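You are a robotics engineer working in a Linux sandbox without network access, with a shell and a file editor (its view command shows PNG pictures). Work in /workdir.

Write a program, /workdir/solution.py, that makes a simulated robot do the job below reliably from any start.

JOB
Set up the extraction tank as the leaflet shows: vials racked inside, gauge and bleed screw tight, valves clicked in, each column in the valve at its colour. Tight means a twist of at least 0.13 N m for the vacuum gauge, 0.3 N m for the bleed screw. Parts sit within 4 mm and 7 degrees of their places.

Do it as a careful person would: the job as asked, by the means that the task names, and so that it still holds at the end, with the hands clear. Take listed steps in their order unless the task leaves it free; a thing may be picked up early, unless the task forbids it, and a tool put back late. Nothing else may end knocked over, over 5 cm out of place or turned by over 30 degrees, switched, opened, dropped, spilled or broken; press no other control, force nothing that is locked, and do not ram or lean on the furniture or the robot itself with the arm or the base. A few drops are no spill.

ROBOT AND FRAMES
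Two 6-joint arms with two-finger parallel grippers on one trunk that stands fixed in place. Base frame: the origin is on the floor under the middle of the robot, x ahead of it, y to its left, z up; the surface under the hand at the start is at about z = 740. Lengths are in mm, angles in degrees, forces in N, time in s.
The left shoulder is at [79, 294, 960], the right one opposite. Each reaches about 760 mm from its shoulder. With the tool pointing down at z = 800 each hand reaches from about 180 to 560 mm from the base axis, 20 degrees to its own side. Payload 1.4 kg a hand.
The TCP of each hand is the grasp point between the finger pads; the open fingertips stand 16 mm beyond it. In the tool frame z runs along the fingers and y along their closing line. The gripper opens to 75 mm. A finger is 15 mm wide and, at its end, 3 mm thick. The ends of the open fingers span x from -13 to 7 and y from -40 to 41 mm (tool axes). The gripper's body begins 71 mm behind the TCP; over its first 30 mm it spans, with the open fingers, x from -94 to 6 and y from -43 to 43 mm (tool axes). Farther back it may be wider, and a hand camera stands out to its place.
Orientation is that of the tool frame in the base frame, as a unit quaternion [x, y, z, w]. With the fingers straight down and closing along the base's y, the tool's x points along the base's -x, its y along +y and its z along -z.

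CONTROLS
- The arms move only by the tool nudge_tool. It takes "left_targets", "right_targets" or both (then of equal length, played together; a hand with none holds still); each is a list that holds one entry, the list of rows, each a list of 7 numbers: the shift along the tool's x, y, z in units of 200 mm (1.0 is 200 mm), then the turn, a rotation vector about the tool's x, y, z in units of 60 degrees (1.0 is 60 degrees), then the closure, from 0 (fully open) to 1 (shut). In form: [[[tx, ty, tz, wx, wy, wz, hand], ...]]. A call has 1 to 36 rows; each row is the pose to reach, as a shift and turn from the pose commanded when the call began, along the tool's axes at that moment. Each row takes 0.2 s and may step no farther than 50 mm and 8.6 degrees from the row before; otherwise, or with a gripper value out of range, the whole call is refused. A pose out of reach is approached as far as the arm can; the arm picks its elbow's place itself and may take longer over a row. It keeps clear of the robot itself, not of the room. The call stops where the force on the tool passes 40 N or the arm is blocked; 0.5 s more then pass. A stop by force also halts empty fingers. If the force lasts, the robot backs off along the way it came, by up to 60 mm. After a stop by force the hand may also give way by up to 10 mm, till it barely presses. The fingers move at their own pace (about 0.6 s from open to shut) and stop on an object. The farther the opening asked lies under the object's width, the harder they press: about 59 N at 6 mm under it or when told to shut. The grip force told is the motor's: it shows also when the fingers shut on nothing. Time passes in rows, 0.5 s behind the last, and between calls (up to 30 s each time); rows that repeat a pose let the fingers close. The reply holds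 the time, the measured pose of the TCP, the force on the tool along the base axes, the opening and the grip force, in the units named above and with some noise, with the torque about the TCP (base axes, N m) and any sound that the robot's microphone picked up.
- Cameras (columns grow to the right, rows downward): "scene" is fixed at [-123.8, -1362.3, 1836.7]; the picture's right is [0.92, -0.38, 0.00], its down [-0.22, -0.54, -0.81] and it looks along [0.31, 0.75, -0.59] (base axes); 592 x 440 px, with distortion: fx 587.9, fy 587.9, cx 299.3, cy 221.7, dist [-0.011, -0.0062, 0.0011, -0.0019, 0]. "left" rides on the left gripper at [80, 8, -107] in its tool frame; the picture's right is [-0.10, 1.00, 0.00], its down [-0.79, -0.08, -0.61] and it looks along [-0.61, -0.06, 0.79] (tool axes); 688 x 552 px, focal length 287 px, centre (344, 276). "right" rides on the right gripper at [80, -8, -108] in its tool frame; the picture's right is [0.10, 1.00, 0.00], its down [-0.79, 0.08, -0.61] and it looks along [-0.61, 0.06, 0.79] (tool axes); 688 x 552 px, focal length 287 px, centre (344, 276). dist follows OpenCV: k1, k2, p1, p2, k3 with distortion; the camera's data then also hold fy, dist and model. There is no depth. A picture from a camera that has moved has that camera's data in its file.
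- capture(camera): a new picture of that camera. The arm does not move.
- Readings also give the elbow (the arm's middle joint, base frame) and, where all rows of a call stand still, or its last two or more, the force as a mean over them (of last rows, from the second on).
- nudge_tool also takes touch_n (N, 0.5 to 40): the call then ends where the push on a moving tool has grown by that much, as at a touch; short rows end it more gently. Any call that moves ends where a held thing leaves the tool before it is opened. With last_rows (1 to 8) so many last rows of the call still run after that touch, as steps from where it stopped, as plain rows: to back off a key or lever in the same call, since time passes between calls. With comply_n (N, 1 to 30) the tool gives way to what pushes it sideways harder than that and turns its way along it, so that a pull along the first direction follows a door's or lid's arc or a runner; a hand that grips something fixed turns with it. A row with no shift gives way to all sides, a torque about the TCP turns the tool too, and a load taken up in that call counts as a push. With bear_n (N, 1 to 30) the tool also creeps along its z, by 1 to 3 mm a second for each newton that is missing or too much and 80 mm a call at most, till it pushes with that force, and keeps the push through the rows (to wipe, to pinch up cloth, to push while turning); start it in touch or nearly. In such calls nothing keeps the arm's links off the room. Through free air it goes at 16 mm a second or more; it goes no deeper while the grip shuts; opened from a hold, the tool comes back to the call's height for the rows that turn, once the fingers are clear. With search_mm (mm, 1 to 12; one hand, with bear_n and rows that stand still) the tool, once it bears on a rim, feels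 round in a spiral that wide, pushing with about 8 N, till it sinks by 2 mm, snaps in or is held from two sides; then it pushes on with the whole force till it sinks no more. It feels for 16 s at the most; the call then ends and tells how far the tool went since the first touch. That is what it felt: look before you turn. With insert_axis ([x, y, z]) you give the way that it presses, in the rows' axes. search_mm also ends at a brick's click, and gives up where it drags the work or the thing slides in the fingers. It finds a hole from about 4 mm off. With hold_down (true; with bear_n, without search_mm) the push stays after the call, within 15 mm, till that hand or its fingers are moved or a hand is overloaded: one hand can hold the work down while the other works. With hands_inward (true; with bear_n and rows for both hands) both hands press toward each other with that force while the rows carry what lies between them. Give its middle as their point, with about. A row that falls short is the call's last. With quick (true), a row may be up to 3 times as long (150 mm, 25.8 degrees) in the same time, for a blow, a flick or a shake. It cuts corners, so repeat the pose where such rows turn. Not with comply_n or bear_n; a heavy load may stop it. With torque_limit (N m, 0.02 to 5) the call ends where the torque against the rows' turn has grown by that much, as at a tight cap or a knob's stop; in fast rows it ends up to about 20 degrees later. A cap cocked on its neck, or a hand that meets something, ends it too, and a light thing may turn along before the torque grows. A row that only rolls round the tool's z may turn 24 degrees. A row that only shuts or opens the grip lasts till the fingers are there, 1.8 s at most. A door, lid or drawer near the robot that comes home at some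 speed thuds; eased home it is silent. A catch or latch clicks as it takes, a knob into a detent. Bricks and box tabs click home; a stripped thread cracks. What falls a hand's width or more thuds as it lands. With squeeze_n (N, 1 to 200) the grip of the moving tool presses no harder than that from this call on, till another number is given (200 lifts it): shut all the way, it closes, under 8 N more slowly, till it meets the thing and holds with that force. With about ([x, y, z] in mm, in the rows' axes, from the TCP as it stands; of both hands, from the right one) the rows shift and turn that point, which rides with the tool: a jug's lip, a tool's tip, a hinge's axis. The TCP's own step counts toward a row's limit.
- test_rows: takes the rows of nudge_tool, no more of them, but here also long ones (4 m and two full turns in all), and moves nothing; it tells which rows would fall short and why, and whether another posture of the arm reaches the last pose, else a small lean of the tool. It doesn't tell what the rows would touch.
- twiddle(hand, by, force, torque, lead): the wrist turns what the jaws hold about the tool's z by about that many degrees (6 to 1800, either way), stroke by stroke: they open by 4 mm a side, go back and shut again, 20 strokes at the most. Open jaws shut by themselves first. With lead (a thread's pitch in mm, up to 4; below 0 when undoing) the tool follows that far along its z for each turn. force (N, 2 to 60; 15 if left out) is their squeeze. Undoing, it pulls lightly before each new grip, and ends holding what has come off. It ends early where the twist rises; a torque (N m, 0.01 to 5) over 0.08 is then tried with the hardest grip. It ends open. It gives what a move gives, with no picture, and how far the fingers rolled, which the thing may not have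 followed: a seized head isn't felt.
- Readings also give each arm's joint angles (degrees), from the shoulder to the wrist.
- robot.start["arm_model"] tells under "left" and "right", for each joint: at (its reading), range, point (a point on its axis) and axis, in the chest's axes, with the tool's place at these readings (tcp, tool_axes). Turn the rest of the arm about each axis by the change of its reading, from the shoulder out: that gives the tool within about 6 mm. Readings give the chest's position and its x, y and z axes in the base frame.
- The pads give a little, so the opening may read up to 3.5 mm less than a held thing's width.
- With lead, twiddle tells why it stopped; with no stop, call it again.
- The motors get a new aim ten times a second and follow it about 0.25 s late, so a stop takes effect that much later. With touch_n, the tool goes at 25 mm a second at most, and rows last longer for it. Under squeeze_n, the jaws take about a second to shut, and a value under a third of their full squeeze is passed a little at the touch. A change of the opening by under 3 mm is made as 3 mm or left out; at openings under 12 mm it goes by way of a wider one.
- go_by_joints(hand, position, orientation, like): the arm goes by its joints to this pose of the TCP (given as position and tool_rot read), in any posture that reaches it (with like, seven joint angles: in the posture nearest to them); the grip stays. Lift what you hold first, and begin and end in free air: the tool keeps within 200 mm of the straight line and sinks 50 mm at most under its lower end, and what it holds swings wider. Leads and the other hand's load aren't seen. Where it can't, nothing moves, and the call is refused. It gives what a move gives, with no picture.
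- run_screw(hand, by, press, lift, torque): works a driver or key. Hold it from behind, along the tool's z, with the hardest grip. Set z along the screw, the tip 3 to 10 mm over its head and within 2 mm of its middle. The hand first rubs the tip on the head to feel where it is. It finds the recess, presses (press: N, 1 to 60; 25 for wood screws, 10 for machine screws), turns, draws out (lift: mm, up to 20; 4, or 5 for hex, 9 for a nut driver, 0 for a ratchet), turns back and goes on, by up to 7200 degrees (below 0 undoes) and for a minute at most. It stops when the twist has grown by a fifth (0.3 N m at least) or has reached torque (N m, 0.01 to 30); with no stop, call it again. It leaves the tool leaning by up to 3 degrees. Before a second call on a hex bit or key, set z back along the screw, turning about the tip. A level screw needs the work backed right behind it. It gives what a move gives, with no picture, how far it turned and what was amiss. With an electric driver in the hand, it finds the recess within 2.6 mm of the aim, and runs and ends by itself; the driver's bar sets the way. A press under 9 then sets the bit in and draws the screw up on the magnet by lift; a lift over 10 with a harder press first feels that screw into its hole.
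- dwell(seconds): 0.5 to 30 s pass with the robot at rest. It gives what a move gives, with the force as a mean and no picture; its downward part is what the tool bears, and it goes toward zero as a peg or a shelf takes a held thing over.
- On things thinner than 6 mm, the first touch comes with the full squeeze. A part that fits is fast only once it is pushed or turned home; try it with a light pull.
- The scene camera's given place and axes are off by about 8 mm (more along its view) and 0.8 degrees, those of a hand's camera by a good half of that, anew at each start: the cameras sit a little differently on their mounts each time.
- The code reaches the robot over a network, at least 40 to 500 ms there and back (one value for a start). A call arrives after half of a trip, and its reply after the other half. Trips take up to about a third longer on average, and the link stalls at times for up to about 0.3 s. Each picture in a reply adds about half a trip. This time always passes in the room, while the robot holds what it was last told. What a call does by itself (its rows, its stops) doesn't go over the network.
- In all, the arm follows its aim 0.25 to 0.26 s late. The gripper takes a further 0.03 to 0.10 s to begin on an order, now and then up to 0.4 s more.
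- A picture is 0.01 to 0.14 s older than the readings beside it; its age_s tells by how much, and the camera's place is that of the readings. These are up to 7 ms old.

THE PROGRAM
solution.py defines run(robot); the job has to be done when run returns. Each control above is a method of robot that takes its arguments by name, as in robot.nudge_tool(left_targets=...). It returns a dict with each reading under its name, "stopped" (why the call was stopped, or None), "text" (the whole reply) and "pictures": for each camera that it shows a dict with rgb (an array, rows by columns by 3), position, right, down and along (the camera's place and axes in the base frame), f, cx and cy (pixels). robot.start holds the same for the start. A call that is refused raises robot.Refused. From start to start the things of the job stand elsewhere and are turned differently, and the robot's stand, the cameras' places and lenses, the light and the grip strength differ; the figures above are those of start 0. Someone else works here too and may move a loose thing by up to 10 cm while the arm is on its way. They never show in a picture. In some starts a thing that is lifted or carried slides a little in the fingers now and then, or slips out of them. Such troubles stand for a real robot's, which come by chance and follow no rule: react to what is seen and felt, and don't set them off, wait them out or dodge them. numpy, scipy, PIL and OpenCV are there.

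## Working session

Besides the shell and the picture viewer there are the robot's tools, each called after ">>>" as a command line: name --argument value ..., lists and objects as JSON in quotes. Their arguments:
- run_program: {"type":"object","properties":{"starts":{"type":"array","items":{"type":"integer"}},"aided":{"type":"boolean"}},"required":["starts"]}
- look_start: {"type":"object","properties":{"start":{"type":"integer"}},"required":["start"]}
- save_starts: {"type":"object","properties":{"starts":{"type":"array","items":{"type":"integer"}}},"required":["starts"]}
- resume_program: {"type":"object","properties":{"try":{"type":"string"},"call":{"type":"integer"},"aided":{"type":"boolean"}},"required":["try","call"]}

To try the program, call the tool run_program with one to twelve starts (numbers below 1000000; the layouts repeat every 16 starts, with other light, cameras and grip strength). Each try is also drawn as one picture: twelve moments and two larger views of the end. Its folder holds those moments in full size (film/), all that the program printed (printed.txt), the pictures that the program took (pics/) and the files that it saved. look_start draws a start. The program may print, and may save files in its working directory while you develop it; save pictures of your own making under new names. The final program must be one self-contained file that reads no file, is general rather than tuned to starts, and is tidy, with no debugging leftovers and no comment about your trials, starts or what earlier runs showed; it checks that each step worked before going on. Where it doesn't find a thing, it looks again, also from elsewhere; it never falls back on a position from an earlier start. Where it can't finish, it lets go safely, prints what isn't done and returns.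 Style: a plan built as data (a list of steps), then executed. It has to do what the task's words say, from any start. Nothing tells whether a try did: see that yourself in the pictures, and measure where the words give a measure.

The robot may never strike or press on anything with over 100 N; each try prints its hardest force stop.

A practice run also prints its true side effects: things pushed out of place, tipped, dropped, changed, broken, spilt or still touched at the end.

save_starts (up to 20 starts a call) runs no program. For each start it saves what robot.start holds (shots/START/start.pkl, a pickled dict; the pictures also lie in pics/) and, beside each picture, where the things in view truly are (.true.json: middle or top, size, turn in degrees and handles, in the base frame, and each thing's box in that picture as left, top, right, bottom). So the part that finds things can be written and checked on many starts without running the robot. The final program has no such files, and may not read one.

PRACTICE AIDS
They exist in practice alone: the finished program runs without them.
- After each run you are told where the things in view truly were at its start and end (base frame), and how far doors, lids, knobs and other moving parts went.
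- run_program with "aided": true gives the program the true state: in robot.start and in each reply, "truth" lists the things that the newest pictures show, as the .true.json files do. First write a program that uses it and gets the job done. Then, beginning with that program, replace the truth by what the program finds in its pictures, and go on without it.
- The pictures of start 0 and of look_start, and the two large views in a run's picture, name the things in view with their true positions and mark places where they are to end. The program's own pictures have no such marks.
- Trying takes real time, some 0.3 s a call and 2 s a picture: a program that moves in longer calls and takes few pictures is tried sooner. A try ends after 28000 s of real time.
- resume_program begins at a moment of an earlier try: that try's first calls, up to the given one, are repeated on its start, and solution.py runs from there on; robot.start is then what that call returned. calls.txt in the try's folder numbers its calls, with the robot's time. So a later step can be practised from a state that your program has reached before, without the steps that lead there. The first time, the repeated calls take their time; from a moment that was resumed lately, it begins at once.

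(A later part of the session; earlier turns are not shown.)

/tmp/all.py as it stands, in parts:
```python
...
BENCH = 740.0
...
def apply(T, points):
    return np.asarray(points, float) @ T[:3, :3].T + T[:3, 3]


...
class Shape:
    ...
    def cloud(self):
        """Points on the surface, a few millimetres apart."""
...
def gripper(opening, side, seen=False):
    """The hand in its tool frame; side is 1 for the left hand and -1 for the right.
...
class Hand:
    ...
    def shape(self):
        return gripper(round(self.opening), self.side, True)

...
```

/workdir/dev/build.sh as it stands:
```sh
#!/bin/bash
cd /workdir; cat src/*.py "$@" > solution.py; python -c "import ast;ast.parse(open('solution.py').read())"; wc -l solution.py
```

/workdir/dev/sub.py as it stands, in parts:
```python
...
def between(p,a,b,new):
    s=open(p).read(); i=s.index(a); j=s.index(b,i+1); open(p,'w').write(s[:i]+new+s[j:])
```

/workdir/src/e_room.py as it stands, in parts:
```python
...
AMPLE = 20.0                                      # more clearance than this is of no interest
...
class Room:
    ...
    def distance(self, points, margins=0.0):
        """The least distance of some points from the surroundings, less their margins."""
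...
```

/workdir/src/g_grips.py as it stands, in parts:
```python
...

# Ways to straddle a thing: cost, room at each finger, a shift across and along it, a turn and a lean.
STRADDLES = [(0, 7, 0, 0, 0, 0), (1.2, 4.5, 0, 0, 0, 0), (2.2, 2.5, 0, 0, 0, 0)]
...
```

```bash
cd /tmp; f(){ grep -A3 " plan" $1 | grep "plan\|straddle\|carry" | sed 's/^ *[0-9]* *[0-9]* *//' | awk '/^plan/{if(l)print l; l=$0; next}{l=l" | "$0}END{print l}' | sed -E 's/axis \[[^]]*\]//; s/err \[[^]]*\]//; s/ w[0-9]+ \[[^]]*\]//; s/open [0-9.]+ \[.*//; s/ +/ /g; s/straddle//; s/carry//; s/plan//'; }; for s in 0 9; do echo == $s; paste -d'\n' <(f src_v21dry$s.txt) <(f dry$s.txt) | tail -26; done
```

```text
== 0
 gauge [ 476.1 -491.9 756.4] right a15 cost 0.1 0.2s |  (473 -490 771 y-30 p15) open 54
 gauge [ 476.1 -491.9 756.4] right a-15 cost 1.4 0.4s |  (476 -491 771 y75 p-15) open 54
 screw [ 496.3 -404.2 752.7] right a15 cost 0.1 0.2s |  (493 -403 766 y-15 p15) open 40
 screw [ 496.3 -404.2 752.7] right a15 cost 0.1 0.2s |  (493 -403 766 y-15 p15) open 40
 valve [356.4 68.3 760.7] right a0 cost 0.8 0.5s |  (355 67 777 y15 p0) open 28
 valve [356.4 68.3 760.7] right a0 cost 0.8 0.5s |  (355 67 777 y15 p0) open 28
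 valve [452.8 68.2 760.3] left a30 cost 1.3 0.4s |  (448 70 780 y-30 p30) open 28
 valve [452.8 68.2 760.3] left a30 cost 1.3 0.4s |  (448 70 780 y-30 p30) open 28
 valve [500.9 68.2 760.4] left a30 cost 1.5 0.3s |  (497 71 780 y-45 p30) open 28
 valve [500.9 68.2 760.4] left a30 cost 1.6 0.3s |  (495 68 780 y0 p30) open 28
 valve [268.8 -5.7 746.4] right a90 cost 17.9 STOP [ 526.4 -192.5 747.2] None 10.5s |  (269 -4 757 y82 p-0) open 46
 valve [268.8 -5.7 746.4] right a90 cost 19.4 STOP [ 526.4 -192.5 747.2] None 11.0s |  (268 -5 757 y82 p2) open 46
 valve [ 526.4 -208.6 747.2] right a65 cost 10.1 1.0s |  (526 -223 757 y-90 p-25) open 28
 valve [ 526.4 -208.6 747.2] right a65 cost 10.1 1.0s |  (526 -223 757 y-90 p-25) open 28
 valve [320.1 20.3 746.1] left a75 cost 13.9 7.3s |  (306 18 756 y-172 p-15) open 28
 valve [320.1 20.3 746.1] left a75 cost 13.9 7.6s |  (306 18 756 y-172 p-15) open 28
 purple [382.1 137.2 780.5] right a30 cost 2.8 0.7s |  (379 134 811 y45 p30) open 32
 purple [382.1 137.2 780.5] right a30 cost 2.8 0.7s |  (379 134 811 y45 p30) open 32
 blue [397.1 227. 774.7] left a45 cost 5.0 0.8s |  (391 227 803 y0 p45) open 32
 blue [397.1 227. 774.7] right a45 cost 9.6 1.5s |  (397 221 803 y90 p45) open 40
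 green [599.3 91.1 775.2] left a30 cost 2.9 0.4s |  (595 92 805 y-15 p30) open 32
 green [599.3 91.1 775.2] left a30 cost 2.9 0.4s |  (595 92 805 y-15 p30) open 40
 yellow [288.4 200.4 774.7] right a-15 cost 2.8 0.7s |  (288 199 778 y-45 p-15) open 32
 yellow [288.4 200.4 774.7] left a-30 cost 3.1 0.8s |  (289 198 778 y-60 p-30) open 40
 red [401.6 188. 774.9] left a-15 cost 2.7 0.6s |  (402 187 778 y-15 p-15) open 32
 red [401.6 188. 774.9] left a-15 cost 2.7 0.6s |  (402 187 778 y-15 p-15) open 40
== 9
 screw [ 543.6 -345.2 752.7] right a15 cost 0.1 0.1s |  (540 -345 766 y0 p15) open 40
 screw [ 543.6 -345.2 752.7] right a-15 cost 1.3 0.3s |  (543 -344 767 y75 p-15) open 40
 valve [268.8 166. 746.4] left a55 cost 8.4 4.2s |  (269 182 755 y-260 p-34) open 22
 valve [268.8 166. 746.4] left a55 cost 9.9 5.8s |  (268 178 755 y-260 p-34) open 22
 valve [351.1 118.1 746.1] left a90 cost 16.6 STOP [607.4 180.2 747.2] None 10.2s |  (351 118 757 y68 p0) open 46
 valve [351.1 118.1 746.1] left a135 cost 18.6 STOP [548.1 -7.1 747.2] None 10.4s |  (353 117 754 y-22 p44) open 28
 valve [596. 168.9 747.2] left a55 cost 8.4 0.8s |  (584 156 756 y-135 p-35) open 28
 valve [548. -23.1 747.2] right a55 cost 8.1 0.6s |  (548 -39 756 y-90 p-35) open 28
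 valve [435.5 283.3 745.6] left a90 cost 15.3 STOP [607.4 180.2 747.2] None 4.0s |  (436 284 757 y79 p-0) open 46
 valve [435.5 283.3 745.6] left a90 cost 18.5 STOP [607.4 180.2 747.2] None 5.1s |  (435 281 757 y79 p13) open 46
 valve [596. 168.9 747.2] left a55 cost 8.4 0.8s |  (584 156 756 y-135 p-35) open 28
 valve [596. 168.9 747.2] left a55 cost 8.4 0.8s |  (584 156 756 y-135 p-35) open 28
 valve [442.7 132. 745.7] left a-60 cost 19.7 7.8s |  (431 125 756 y16 p29) open 22
 valve [442.7 132. 745.7] left a-60 cost 19.7 8.0s |  (431 125 756 y16 p29) open 22
 valve [484.8 198.2 745.4] left a-60 cost 17.7 5.5s |  (472 206 756 y-18 p28) open 22
 valve [484.8 198.2 745.4] left a-60 cost 18.0 5.8s |  (472 206 756 y-18 p28) open 22
 purple [408.4 243.3 780.7] left a30 cost 2.8 0.6s |  (404 244 811 y-15 p30) open 32
 purple [408.4 243.3 780.7] left a30 cost 2.8 0.6s |  (404 244 811 y-15 p30) open 32
 blue [350.4 300. 774.8] left a30 cost 2.8 0.6s |  (346 299 805 y0 p30) open 32
 blue [350.4 300. 774.8] left a30 cost 2.8 0.6s |  (346 299 805 y0 p30) open 40
 green [552.3 304.8 774.6] left a30 cost 2.9 0.6s |  (548 304 805 y0 p30) open 32
 green [552.3 304.8 774.6] left a30 cost 2.9 0.6s |  (548 304 805 y0 p30) open 40
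 yellow [276.7 340.2 774.4] left a-15 cost 2.1 0.6s |  (277 340 778 y0 p-15) open 32
 yellow [276.7 340.2 774.4] left a-15 cost 2.6 0.7s |  (276 339 778 y-90 p-15) open 40
 red [591.2 248.3 774.6] left a-15 cost 2.3 0.5s |  (591 249 778 y-255 p-15) open 32
 red [591.2 248.3 774.6] left a30 cost 3.0 0.5s |  (586 248 805 y0 p30) open 40
```

```bash
cd /workdir; sed -n 405,434p src/f_eyes.py; ls runs/023_start89/pics | head -14; python - <<'EOF'
import cv2,glob,numpy as np
fs=sorted(glob.glob('/workdir/runs/023_start89/pics/*left.png'))[:4]
ims=[cv2.imread(f)[::-1,::-1] for f in fs]
cv2.imwrite('/workdir/v/a.png',np.vstack([np.hstack(ims[:2]),np.hstack(ims[2:4])]))
EOF
```

```text
    """Whether the best two of some pictures bear out where a thing is believed to be."""
    shares = sorted(shares[thing] for shares in sights if thing in shares)
    return bool(shares) and np.mean(shares[-2:]) > least


def extent(things):
    corners = np.vstack([apply(thing.pose(), thing.shape.extremes)[:, :2] for thing in things])
    return np.array([corners.min(0), corners.max(0)])


def area_of(things):
    """The part of the bench that some things take up; a holder's end, which is easily mistaken, doesn't count toward its front."""
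    area = extent(things)
    area[0, 0] = extent(thing for thing in things if thing.kind not in HOLDERS)[0, 0]
    return area


def grip_doubt(mm, degrees):
    """A held thing slides between the pads and turns about their closing line."""
    return spread([mm, 0.05 * mm, mm], [0.12 * degrees, degrees, 0.12 * degrees])


def seated_doubt(thing, mm):
    return spread(mm, 70 * mm / (thing.shape.radius + 15))


def within(box, but=()):
    """A zone to search in: a box, less the surroundings of some places."""
    return lambda places: (within_reach(places) & ((places > box[0]) & (places < box[1])).all(1)
                           & (np.linalg.norm(places[:, None] - [(0, 0), *but], axis=2).min(1) > 20))
000_left.json
000_left.png
000_right.json
000_right.png
000_scene.json
000_scene.png
004_right.json
004_right.png
006_right.json
006_right.png
009_right.json
009_right.png
011_right.json
011_right.png
```

View /workdir/v/a.png

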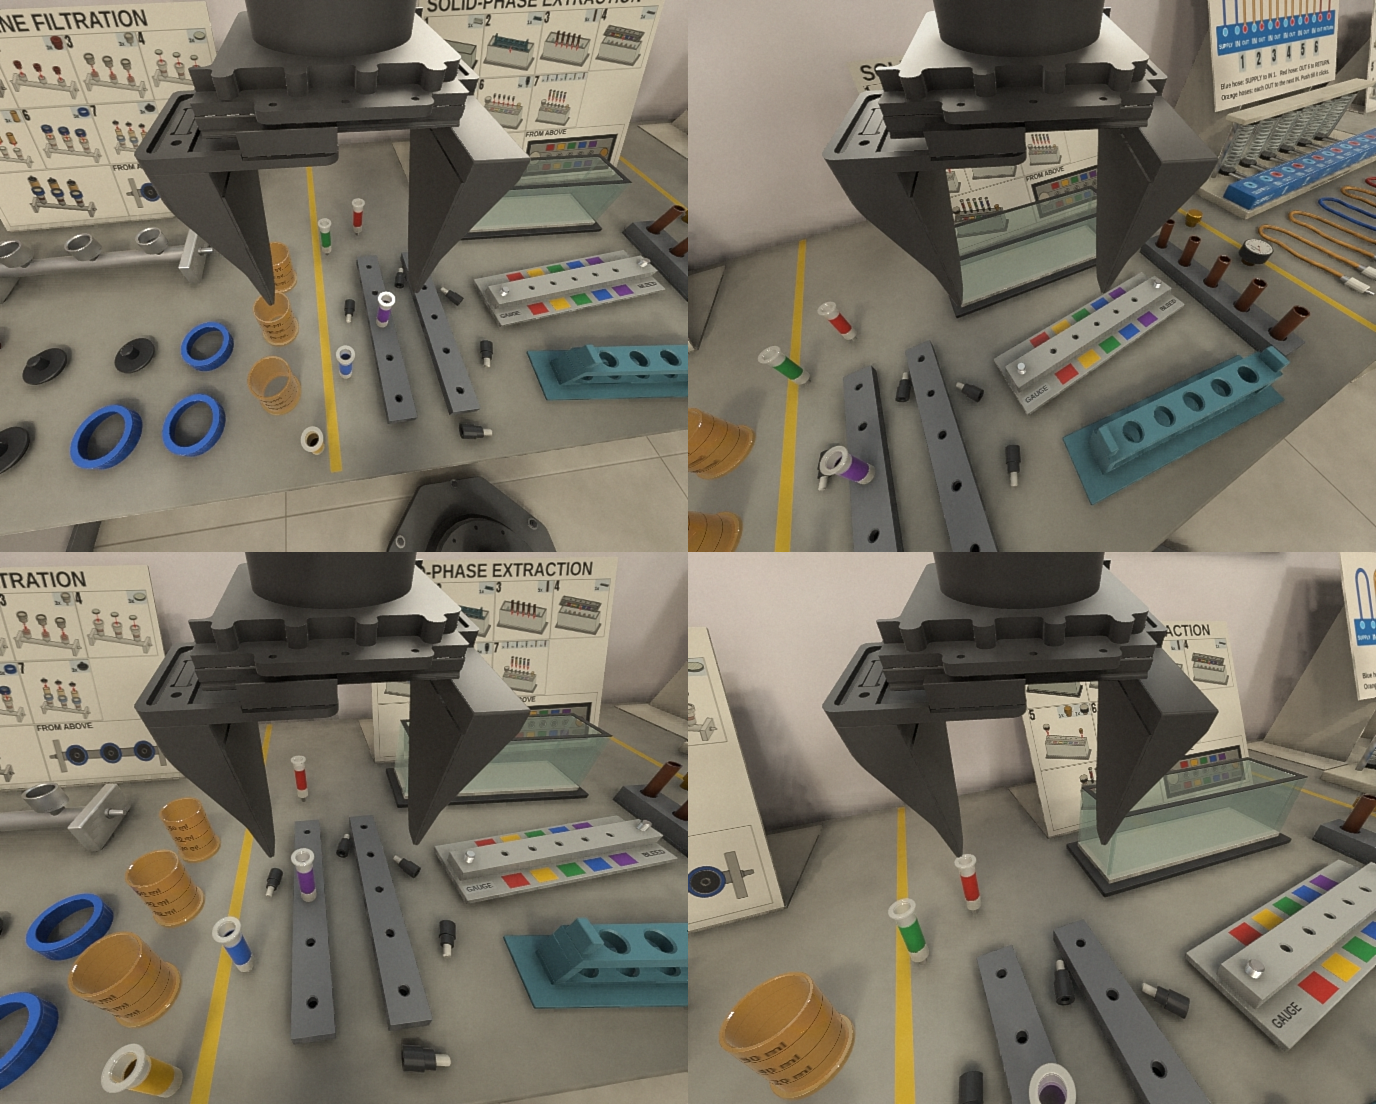

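```bash
cd /workdir/dev; export OPENBLAS_NUM_THREADS=1
python - <<'EOF'
from sub import sub,between
between('../src/e_room.py','        cloud, (right, left) = apply(T, gripper(round(opening)','    def arm_room','''        cloud, (right, left) = apply(T, gripper(round(opening), self.hand.side).cloud), self.area[:, 1]
        nearest = min([AMPLE] + [shape.distance(apply(into, cloud[cloud[:, 2] < BENCH + 90])).min(initial=AMPLE) for shape, into in self.tippy])
        beyond = np.maximum(cloud[:, 1] - left, right - cloud[:, 1])[cloud[:, 2] < BENCH + 75]
        return 0.3 * (AMPLE - nearest) + 0.25 * (beyond - 6).max(initial=0)

''')
EOF
(python dry.py 0 9 15 10 2 6 1 3 > /tmp/d1.log 2>&1 &  python dry.py 4 5 7 8 11 12 13 14 > /tmp/d2.log 2>&1; wait); cat /tmp/d1.log /tmp/d2.log | paste - -
```

```text
== 0	clock 0 pics 0 cpu 46
== 9	clock 0 pics 0 cpu 110
== 15	clock 0 pics 0 cpu 156
== 10	clock 0 pics 0 cpu 216
== 2	clock 0 pics 0 cpu 286
== 6	clock 0 pics 0 cpu 343
== 1	clock 0 pics 0 cpu 398
== 3	Trying again, since there is no room for the hand at the valve.
clock 0 pics 0 cpu 482	== 4
clock 0 pics 0 cpu 53	== 5
clock 0 pics 0 cpu 109	== 7
clock 0 pics 0 cpu 147	== 8
clock 0 pics 0 cpu 190	== 11
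clock 0 pics 0 cpu 232	== 12
clock 0 pics 0 cpu 295	== 13
clock 0 pics 0 cpu 340	== 14
clock 0 pics 0 cpu 400	
```

```bash
cd /tmp; f(){ grep -A3 " plan" $1 | grep "plan\|straddle\|carry" | sed 's/^ *[0-9]* *[0-9]* *//' | awk '/^plan/{if(l)print l; l=$0; next}{l=l" | "$0}END{print l}' | sed -E 's/axis \[[^]]*\]//; s/err \[[^]]*\]//; s/ w[0-9]+ \[[^]]*\]//; s/open [0-9.]+ \[.*//; s/ +/ /g; s/straddle//; s/carry//; s/plan//; s/\.[0-9]//g; s/ [0-9]+s \|//'; }; for s in 0 2 6 10 15 ; do echo == $s; f dry$s.txt | grep -v "^ vial\|^ rack\|^ lid"; done; grep -B6 -A4 PRINT dry3.txt | cut -c1-170; for s in 0 1 2 3 4 5 6 7 8 9 10 11 12 13 14 15; do echo -n "$s: $(grep -c ' plan' dry$s.txt)/$(grep -c STOP dry$s.txt)/$(grep -c TIGHT dry$s.txt) "; done
```

```text
== 0
 gauge [ 476 -491 756] right a30 cost 0  (476 -487 770 y-90 p30) open 54
 screw [ 496 -404 752] right a15 cost 0  (493 -403 766 y-15 p15) open 40
 valve [356 68 760] right a0 cost 0  (355 67 777 y15 p0) open 28
 valve [452 68 760] left a30 cost 1  (448 70 780 y-30 p30) open 28
 valve [500 68 760] left a30 cost 1  (495 68 780 y0 p30) open 28
 valve [268 -5 746] right a90 cost 19 STOP [ 526 -192 747] None  (268 -5 757 y82 p2) open 46
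 valve [ 526 -208 747] right a65 cost 10  (526 -223 757 y-90 p-25) open 28
 valve [320 20 746] left a75 cost 13  (306 18 756 y-172 p-15) open 28
 purple [382 137 780] right a30 cost 2  (379 134 811 y45 p30) open 32
 blue [397 227. 774] right a45 cost 9  (397 221 803 y90 p45) open 40
 green [599 91 775] left a30 cost 2  (595 92 805 y-15 p30) open 40
 yellow [288 200 774] left a-30 cost 3  (289 198 778 y-60 p-30) open 40
 red [401 188. 774] left a-15 cost 2  (402 187 778 y-15 p-15) open 40
== 2
 valve [375 134 745] right a90 cost 19 STOP [ 457 -304 747] None  (372 128 755 y62 p40) open 46
 gauge [ 384 -373 756] right a30 cost 0  (384 -369 770 y-90 p30) open 54
 screw [ 359 -266 752] right a15 cost 0  (356 -266 766 y0 p15) open 40
 valve [252 171 761] left a0 cost 0  (252 172 777 y-60 p0) open 28
 valve [196 197 746] NO PLAN 5s
 valve [196 197 746] left a-105 cost 27 STOP [285 -80 747] None TIGHT  (190 200 757 y13 p-15) open 22
 valve [285 -64. 747] right a55 cost 7  (285 -47 756 y90 p-35) open 28
 valve [279 200 746. ] left a75 cost 16  (293 207 756 y-1 p-17) open 22
 valve [ 441 -304 747] right a-38 cost 7  (423 -304 755 y0 p52) open 28
 valve [459 166 745] right a90 cost 21 STOP [ 257 -304 747] None  (452 168 754 y2 p40) open 40
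 valve [ 273 -304 747] right a55 cost 6  (290 -304 756 y0 p-35) open 28
 purple [338 312 774] left a30 cost 3  (334 312 805 y0 p30) open 40
 blue [259 327 774] left a-30 cost 6  (263 322 781 y-45 p-30) open 32
 green [387 300 774] left a-15 cost 2  (388 299 778 y0 p-15) open 40
 yellow [219 302 774] left a-15 cost 1  (220 302 778 y-15 p-15) open 40
 red [498 216 774] left a-15 cost 2  (497 216 778 y90 p-15) open 40
== 6
 gauge [ 460 -481 756] right a30 cost 0  (460 -477 770 y-90 p30) open 54
 screw [ 472 -401 752] right a15 cost 0  (469 -400 766 y-15 p15) open 40
 valve [405 70 760] right a0 cost 1  (405 69 776 y-210 p0) open 28
 valve [289 23 746] right a-38 cost 9  (288 5 754 y85 p52) open 28
 valve [398 18 745] left a-45 cost 11  (382 21 754 y-6 p44) open 19
 valve [454 208 744] left a120 cost 16 STOP [519. -0 747] None  (455 212 755 y71 p31) open 28
 valve [519. -16 747] right a55 cost 8  (518 -33 756 y-90 p-35) open 28
 valve [583 74. 747] left a-45 cost 13 STOP [356 70 745] strip  (574 87 757 y-56 p40) open 28
 valve [356 70 761] right a0 cost 0  (355 70 777 y15 p0) open 28
 purple [405 142 780] right a30 cost 2  (402 138 811 y60 p30) open 32
 blue [340 193 747] left a-90 cost 19 STOP [ 303. -111 749] None  (344 191 759 y-72 p3) open 32
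 blue [303. -76 749] right a65 cost 10  (302 -60 759 y90 p-25) open 32
 green [580 235 774] left a30 cost 5  (578 231 805 y60 p30) open 40
 yellow [309 143. 780] right a-15 cost 2  (309 142 784 y-45 p-15) open 32
 red [555. 184 774] left a30 cost 2  (550 185 804 y-15 p30) open 40
== 10
 valve [382 20 745] left a-105 cost 15 STOP [377 166 747] None  (384 26 756 y-113 p-13) open 28
 gauge [ 317 -340 757. ] right a15 cost 0  (314 -338 771 y-30 p15) open 54
 screw [ 503 -450 752] right a-15 cost 1  (503 -450 766 y75 p-15) open 40
 valve [306. 216 744] left a65 cost 13  (317 206 754 y-48 p-25) open 22
 valve [361. 166 747] right a55 cost 9  (344 166 756 y-180 p-35) open 28
 valve [383 71 745] left a-75 cost 20 STOP [377 166 747] None  (371 74 756 y-2 p14) open 19
 valve [361. 166 747] right a55 cost 9  (344 166 756 y-180 p-35) open 28
 valve [509 161 744] left a-45 cost 7  (493 157 753 y13 p43) open 28
 valve [633 144 744] left a120 cost 22 STOP [529. 38 747] None  (633 139 754 y-62 p30) open 19
 valve [529. 22 747] right a55 cost 9  (529 5 756 y-90 p-35) open 28
 purple [468 283 745] left a105 cost 15 STOP [529. 57 749] None  (468 278 756 y-264 p15) open 32
 purple [529. 22 749] right a-38 cost 6  (529 3 757 y90 p52) open 32
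 blue [319 72 775] right a-15 cost 1  (318 73 779 y-225 p-15) open 40
 green [635 200 773] left a30 cost 2  (631 201 803 y-15 p30) open 40
 yellow [370 280 746] right a-45 cost 9  (376 247 754 y-260 p46) open 32
 red [520 226 778] left a-15 cost 2  (520 227 782 y75 p-15) open 40
== 15
 gauge [ 356 -354 756] right a15 cost 0  (353 -354 771 y0 p15) open 54
 screw [ 463. -400 752] right a-15 cost 1  (463 -399 767 y75 p-15) open 40
 valve [468 119. 760] left a15 cost 1  (466 119 781 y-15 p15) open 28
 valve [516 118 760] left a30 cost 1  (511 118 780 y0 p30) open 28
 valve [387 151 746] right a-90 cost 28 STOP [ 542 -139 747] None  (393 152 759 y-214 p-0) open 22
 valve [ 542 -155 747] right a65 cost 7  (542 -170 757 y-90 p-25) open 28
 valve [475 88 745] left a90 cost 26  (484 83 757 y-7 p-1) open 22
 valve [634 102 747. ] left a-45 cost 10  (618 103 756 y-5 p42) open 28
 red [626 234 774] left a30 cost 4  (622 233 777 y15 p30) open 40
 yellow [359 255 774] left a30 cost 4  (358 251 805 y75 p30) open 40
 green [533 142 758] left a55 cost 10  (536 120 777 y-73 p-7) open 32
 blue [545 247 774] left a30 cost 3  (543 243 805 y60 p30) open 40
 purple [468 191 780] left a-15 cost 2  (468 190 784 y-90 p-15) open 32
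   0     0 STEP valve 3 clicked in
   0     0  plan valve [253.2 140.4 742.1] axis [ 1.  -0.2 -0. ] left a90 w32 [-4.9  0.5 16.1] cost 25.2 STOP [267.   25.3 747.2] None  11.3s
   0     0   look l 
   0     0   straddle (252 136 753 y-103 p5) err [-0.  0. -0.] open 40
   0     0   grasp 32.1/32.1
   0     0   look l  shift [0. 0. 0.] 0.0deg
   0     0 PRINT Trying again, since there is no room for the hand at the valve.
   0     0   look l  shift [0. 0. 0.] 0.0deg
   0     0   carry (266 42 783 y-90 p30) open 32.1 [-0.  0. 24.] lean 0.0
   0     0    lower [-0.  0.  6.] -> [-0.1  0.  -3. ] F [-0.8  0.4  0.2]
   0     0   look l 
0: 23/1/0 1: 24/2/0 2: 24/3/1 3: 25/4/0 4: 24/3/0 5: 26/4/0 6: 25/3/0 7: 24/2/0 8: 23/2/0 9: 24/2/0 10: 26/4/0 11: 24/2/0 12: 24/3/0 13: 22/2/0 14: 25/3/0 15: 23/1/0 
```

```bash
cd /workdir; cp -r src src_v22; dev/build.sh dev/head.py
```

```text
3088 solution.py
```

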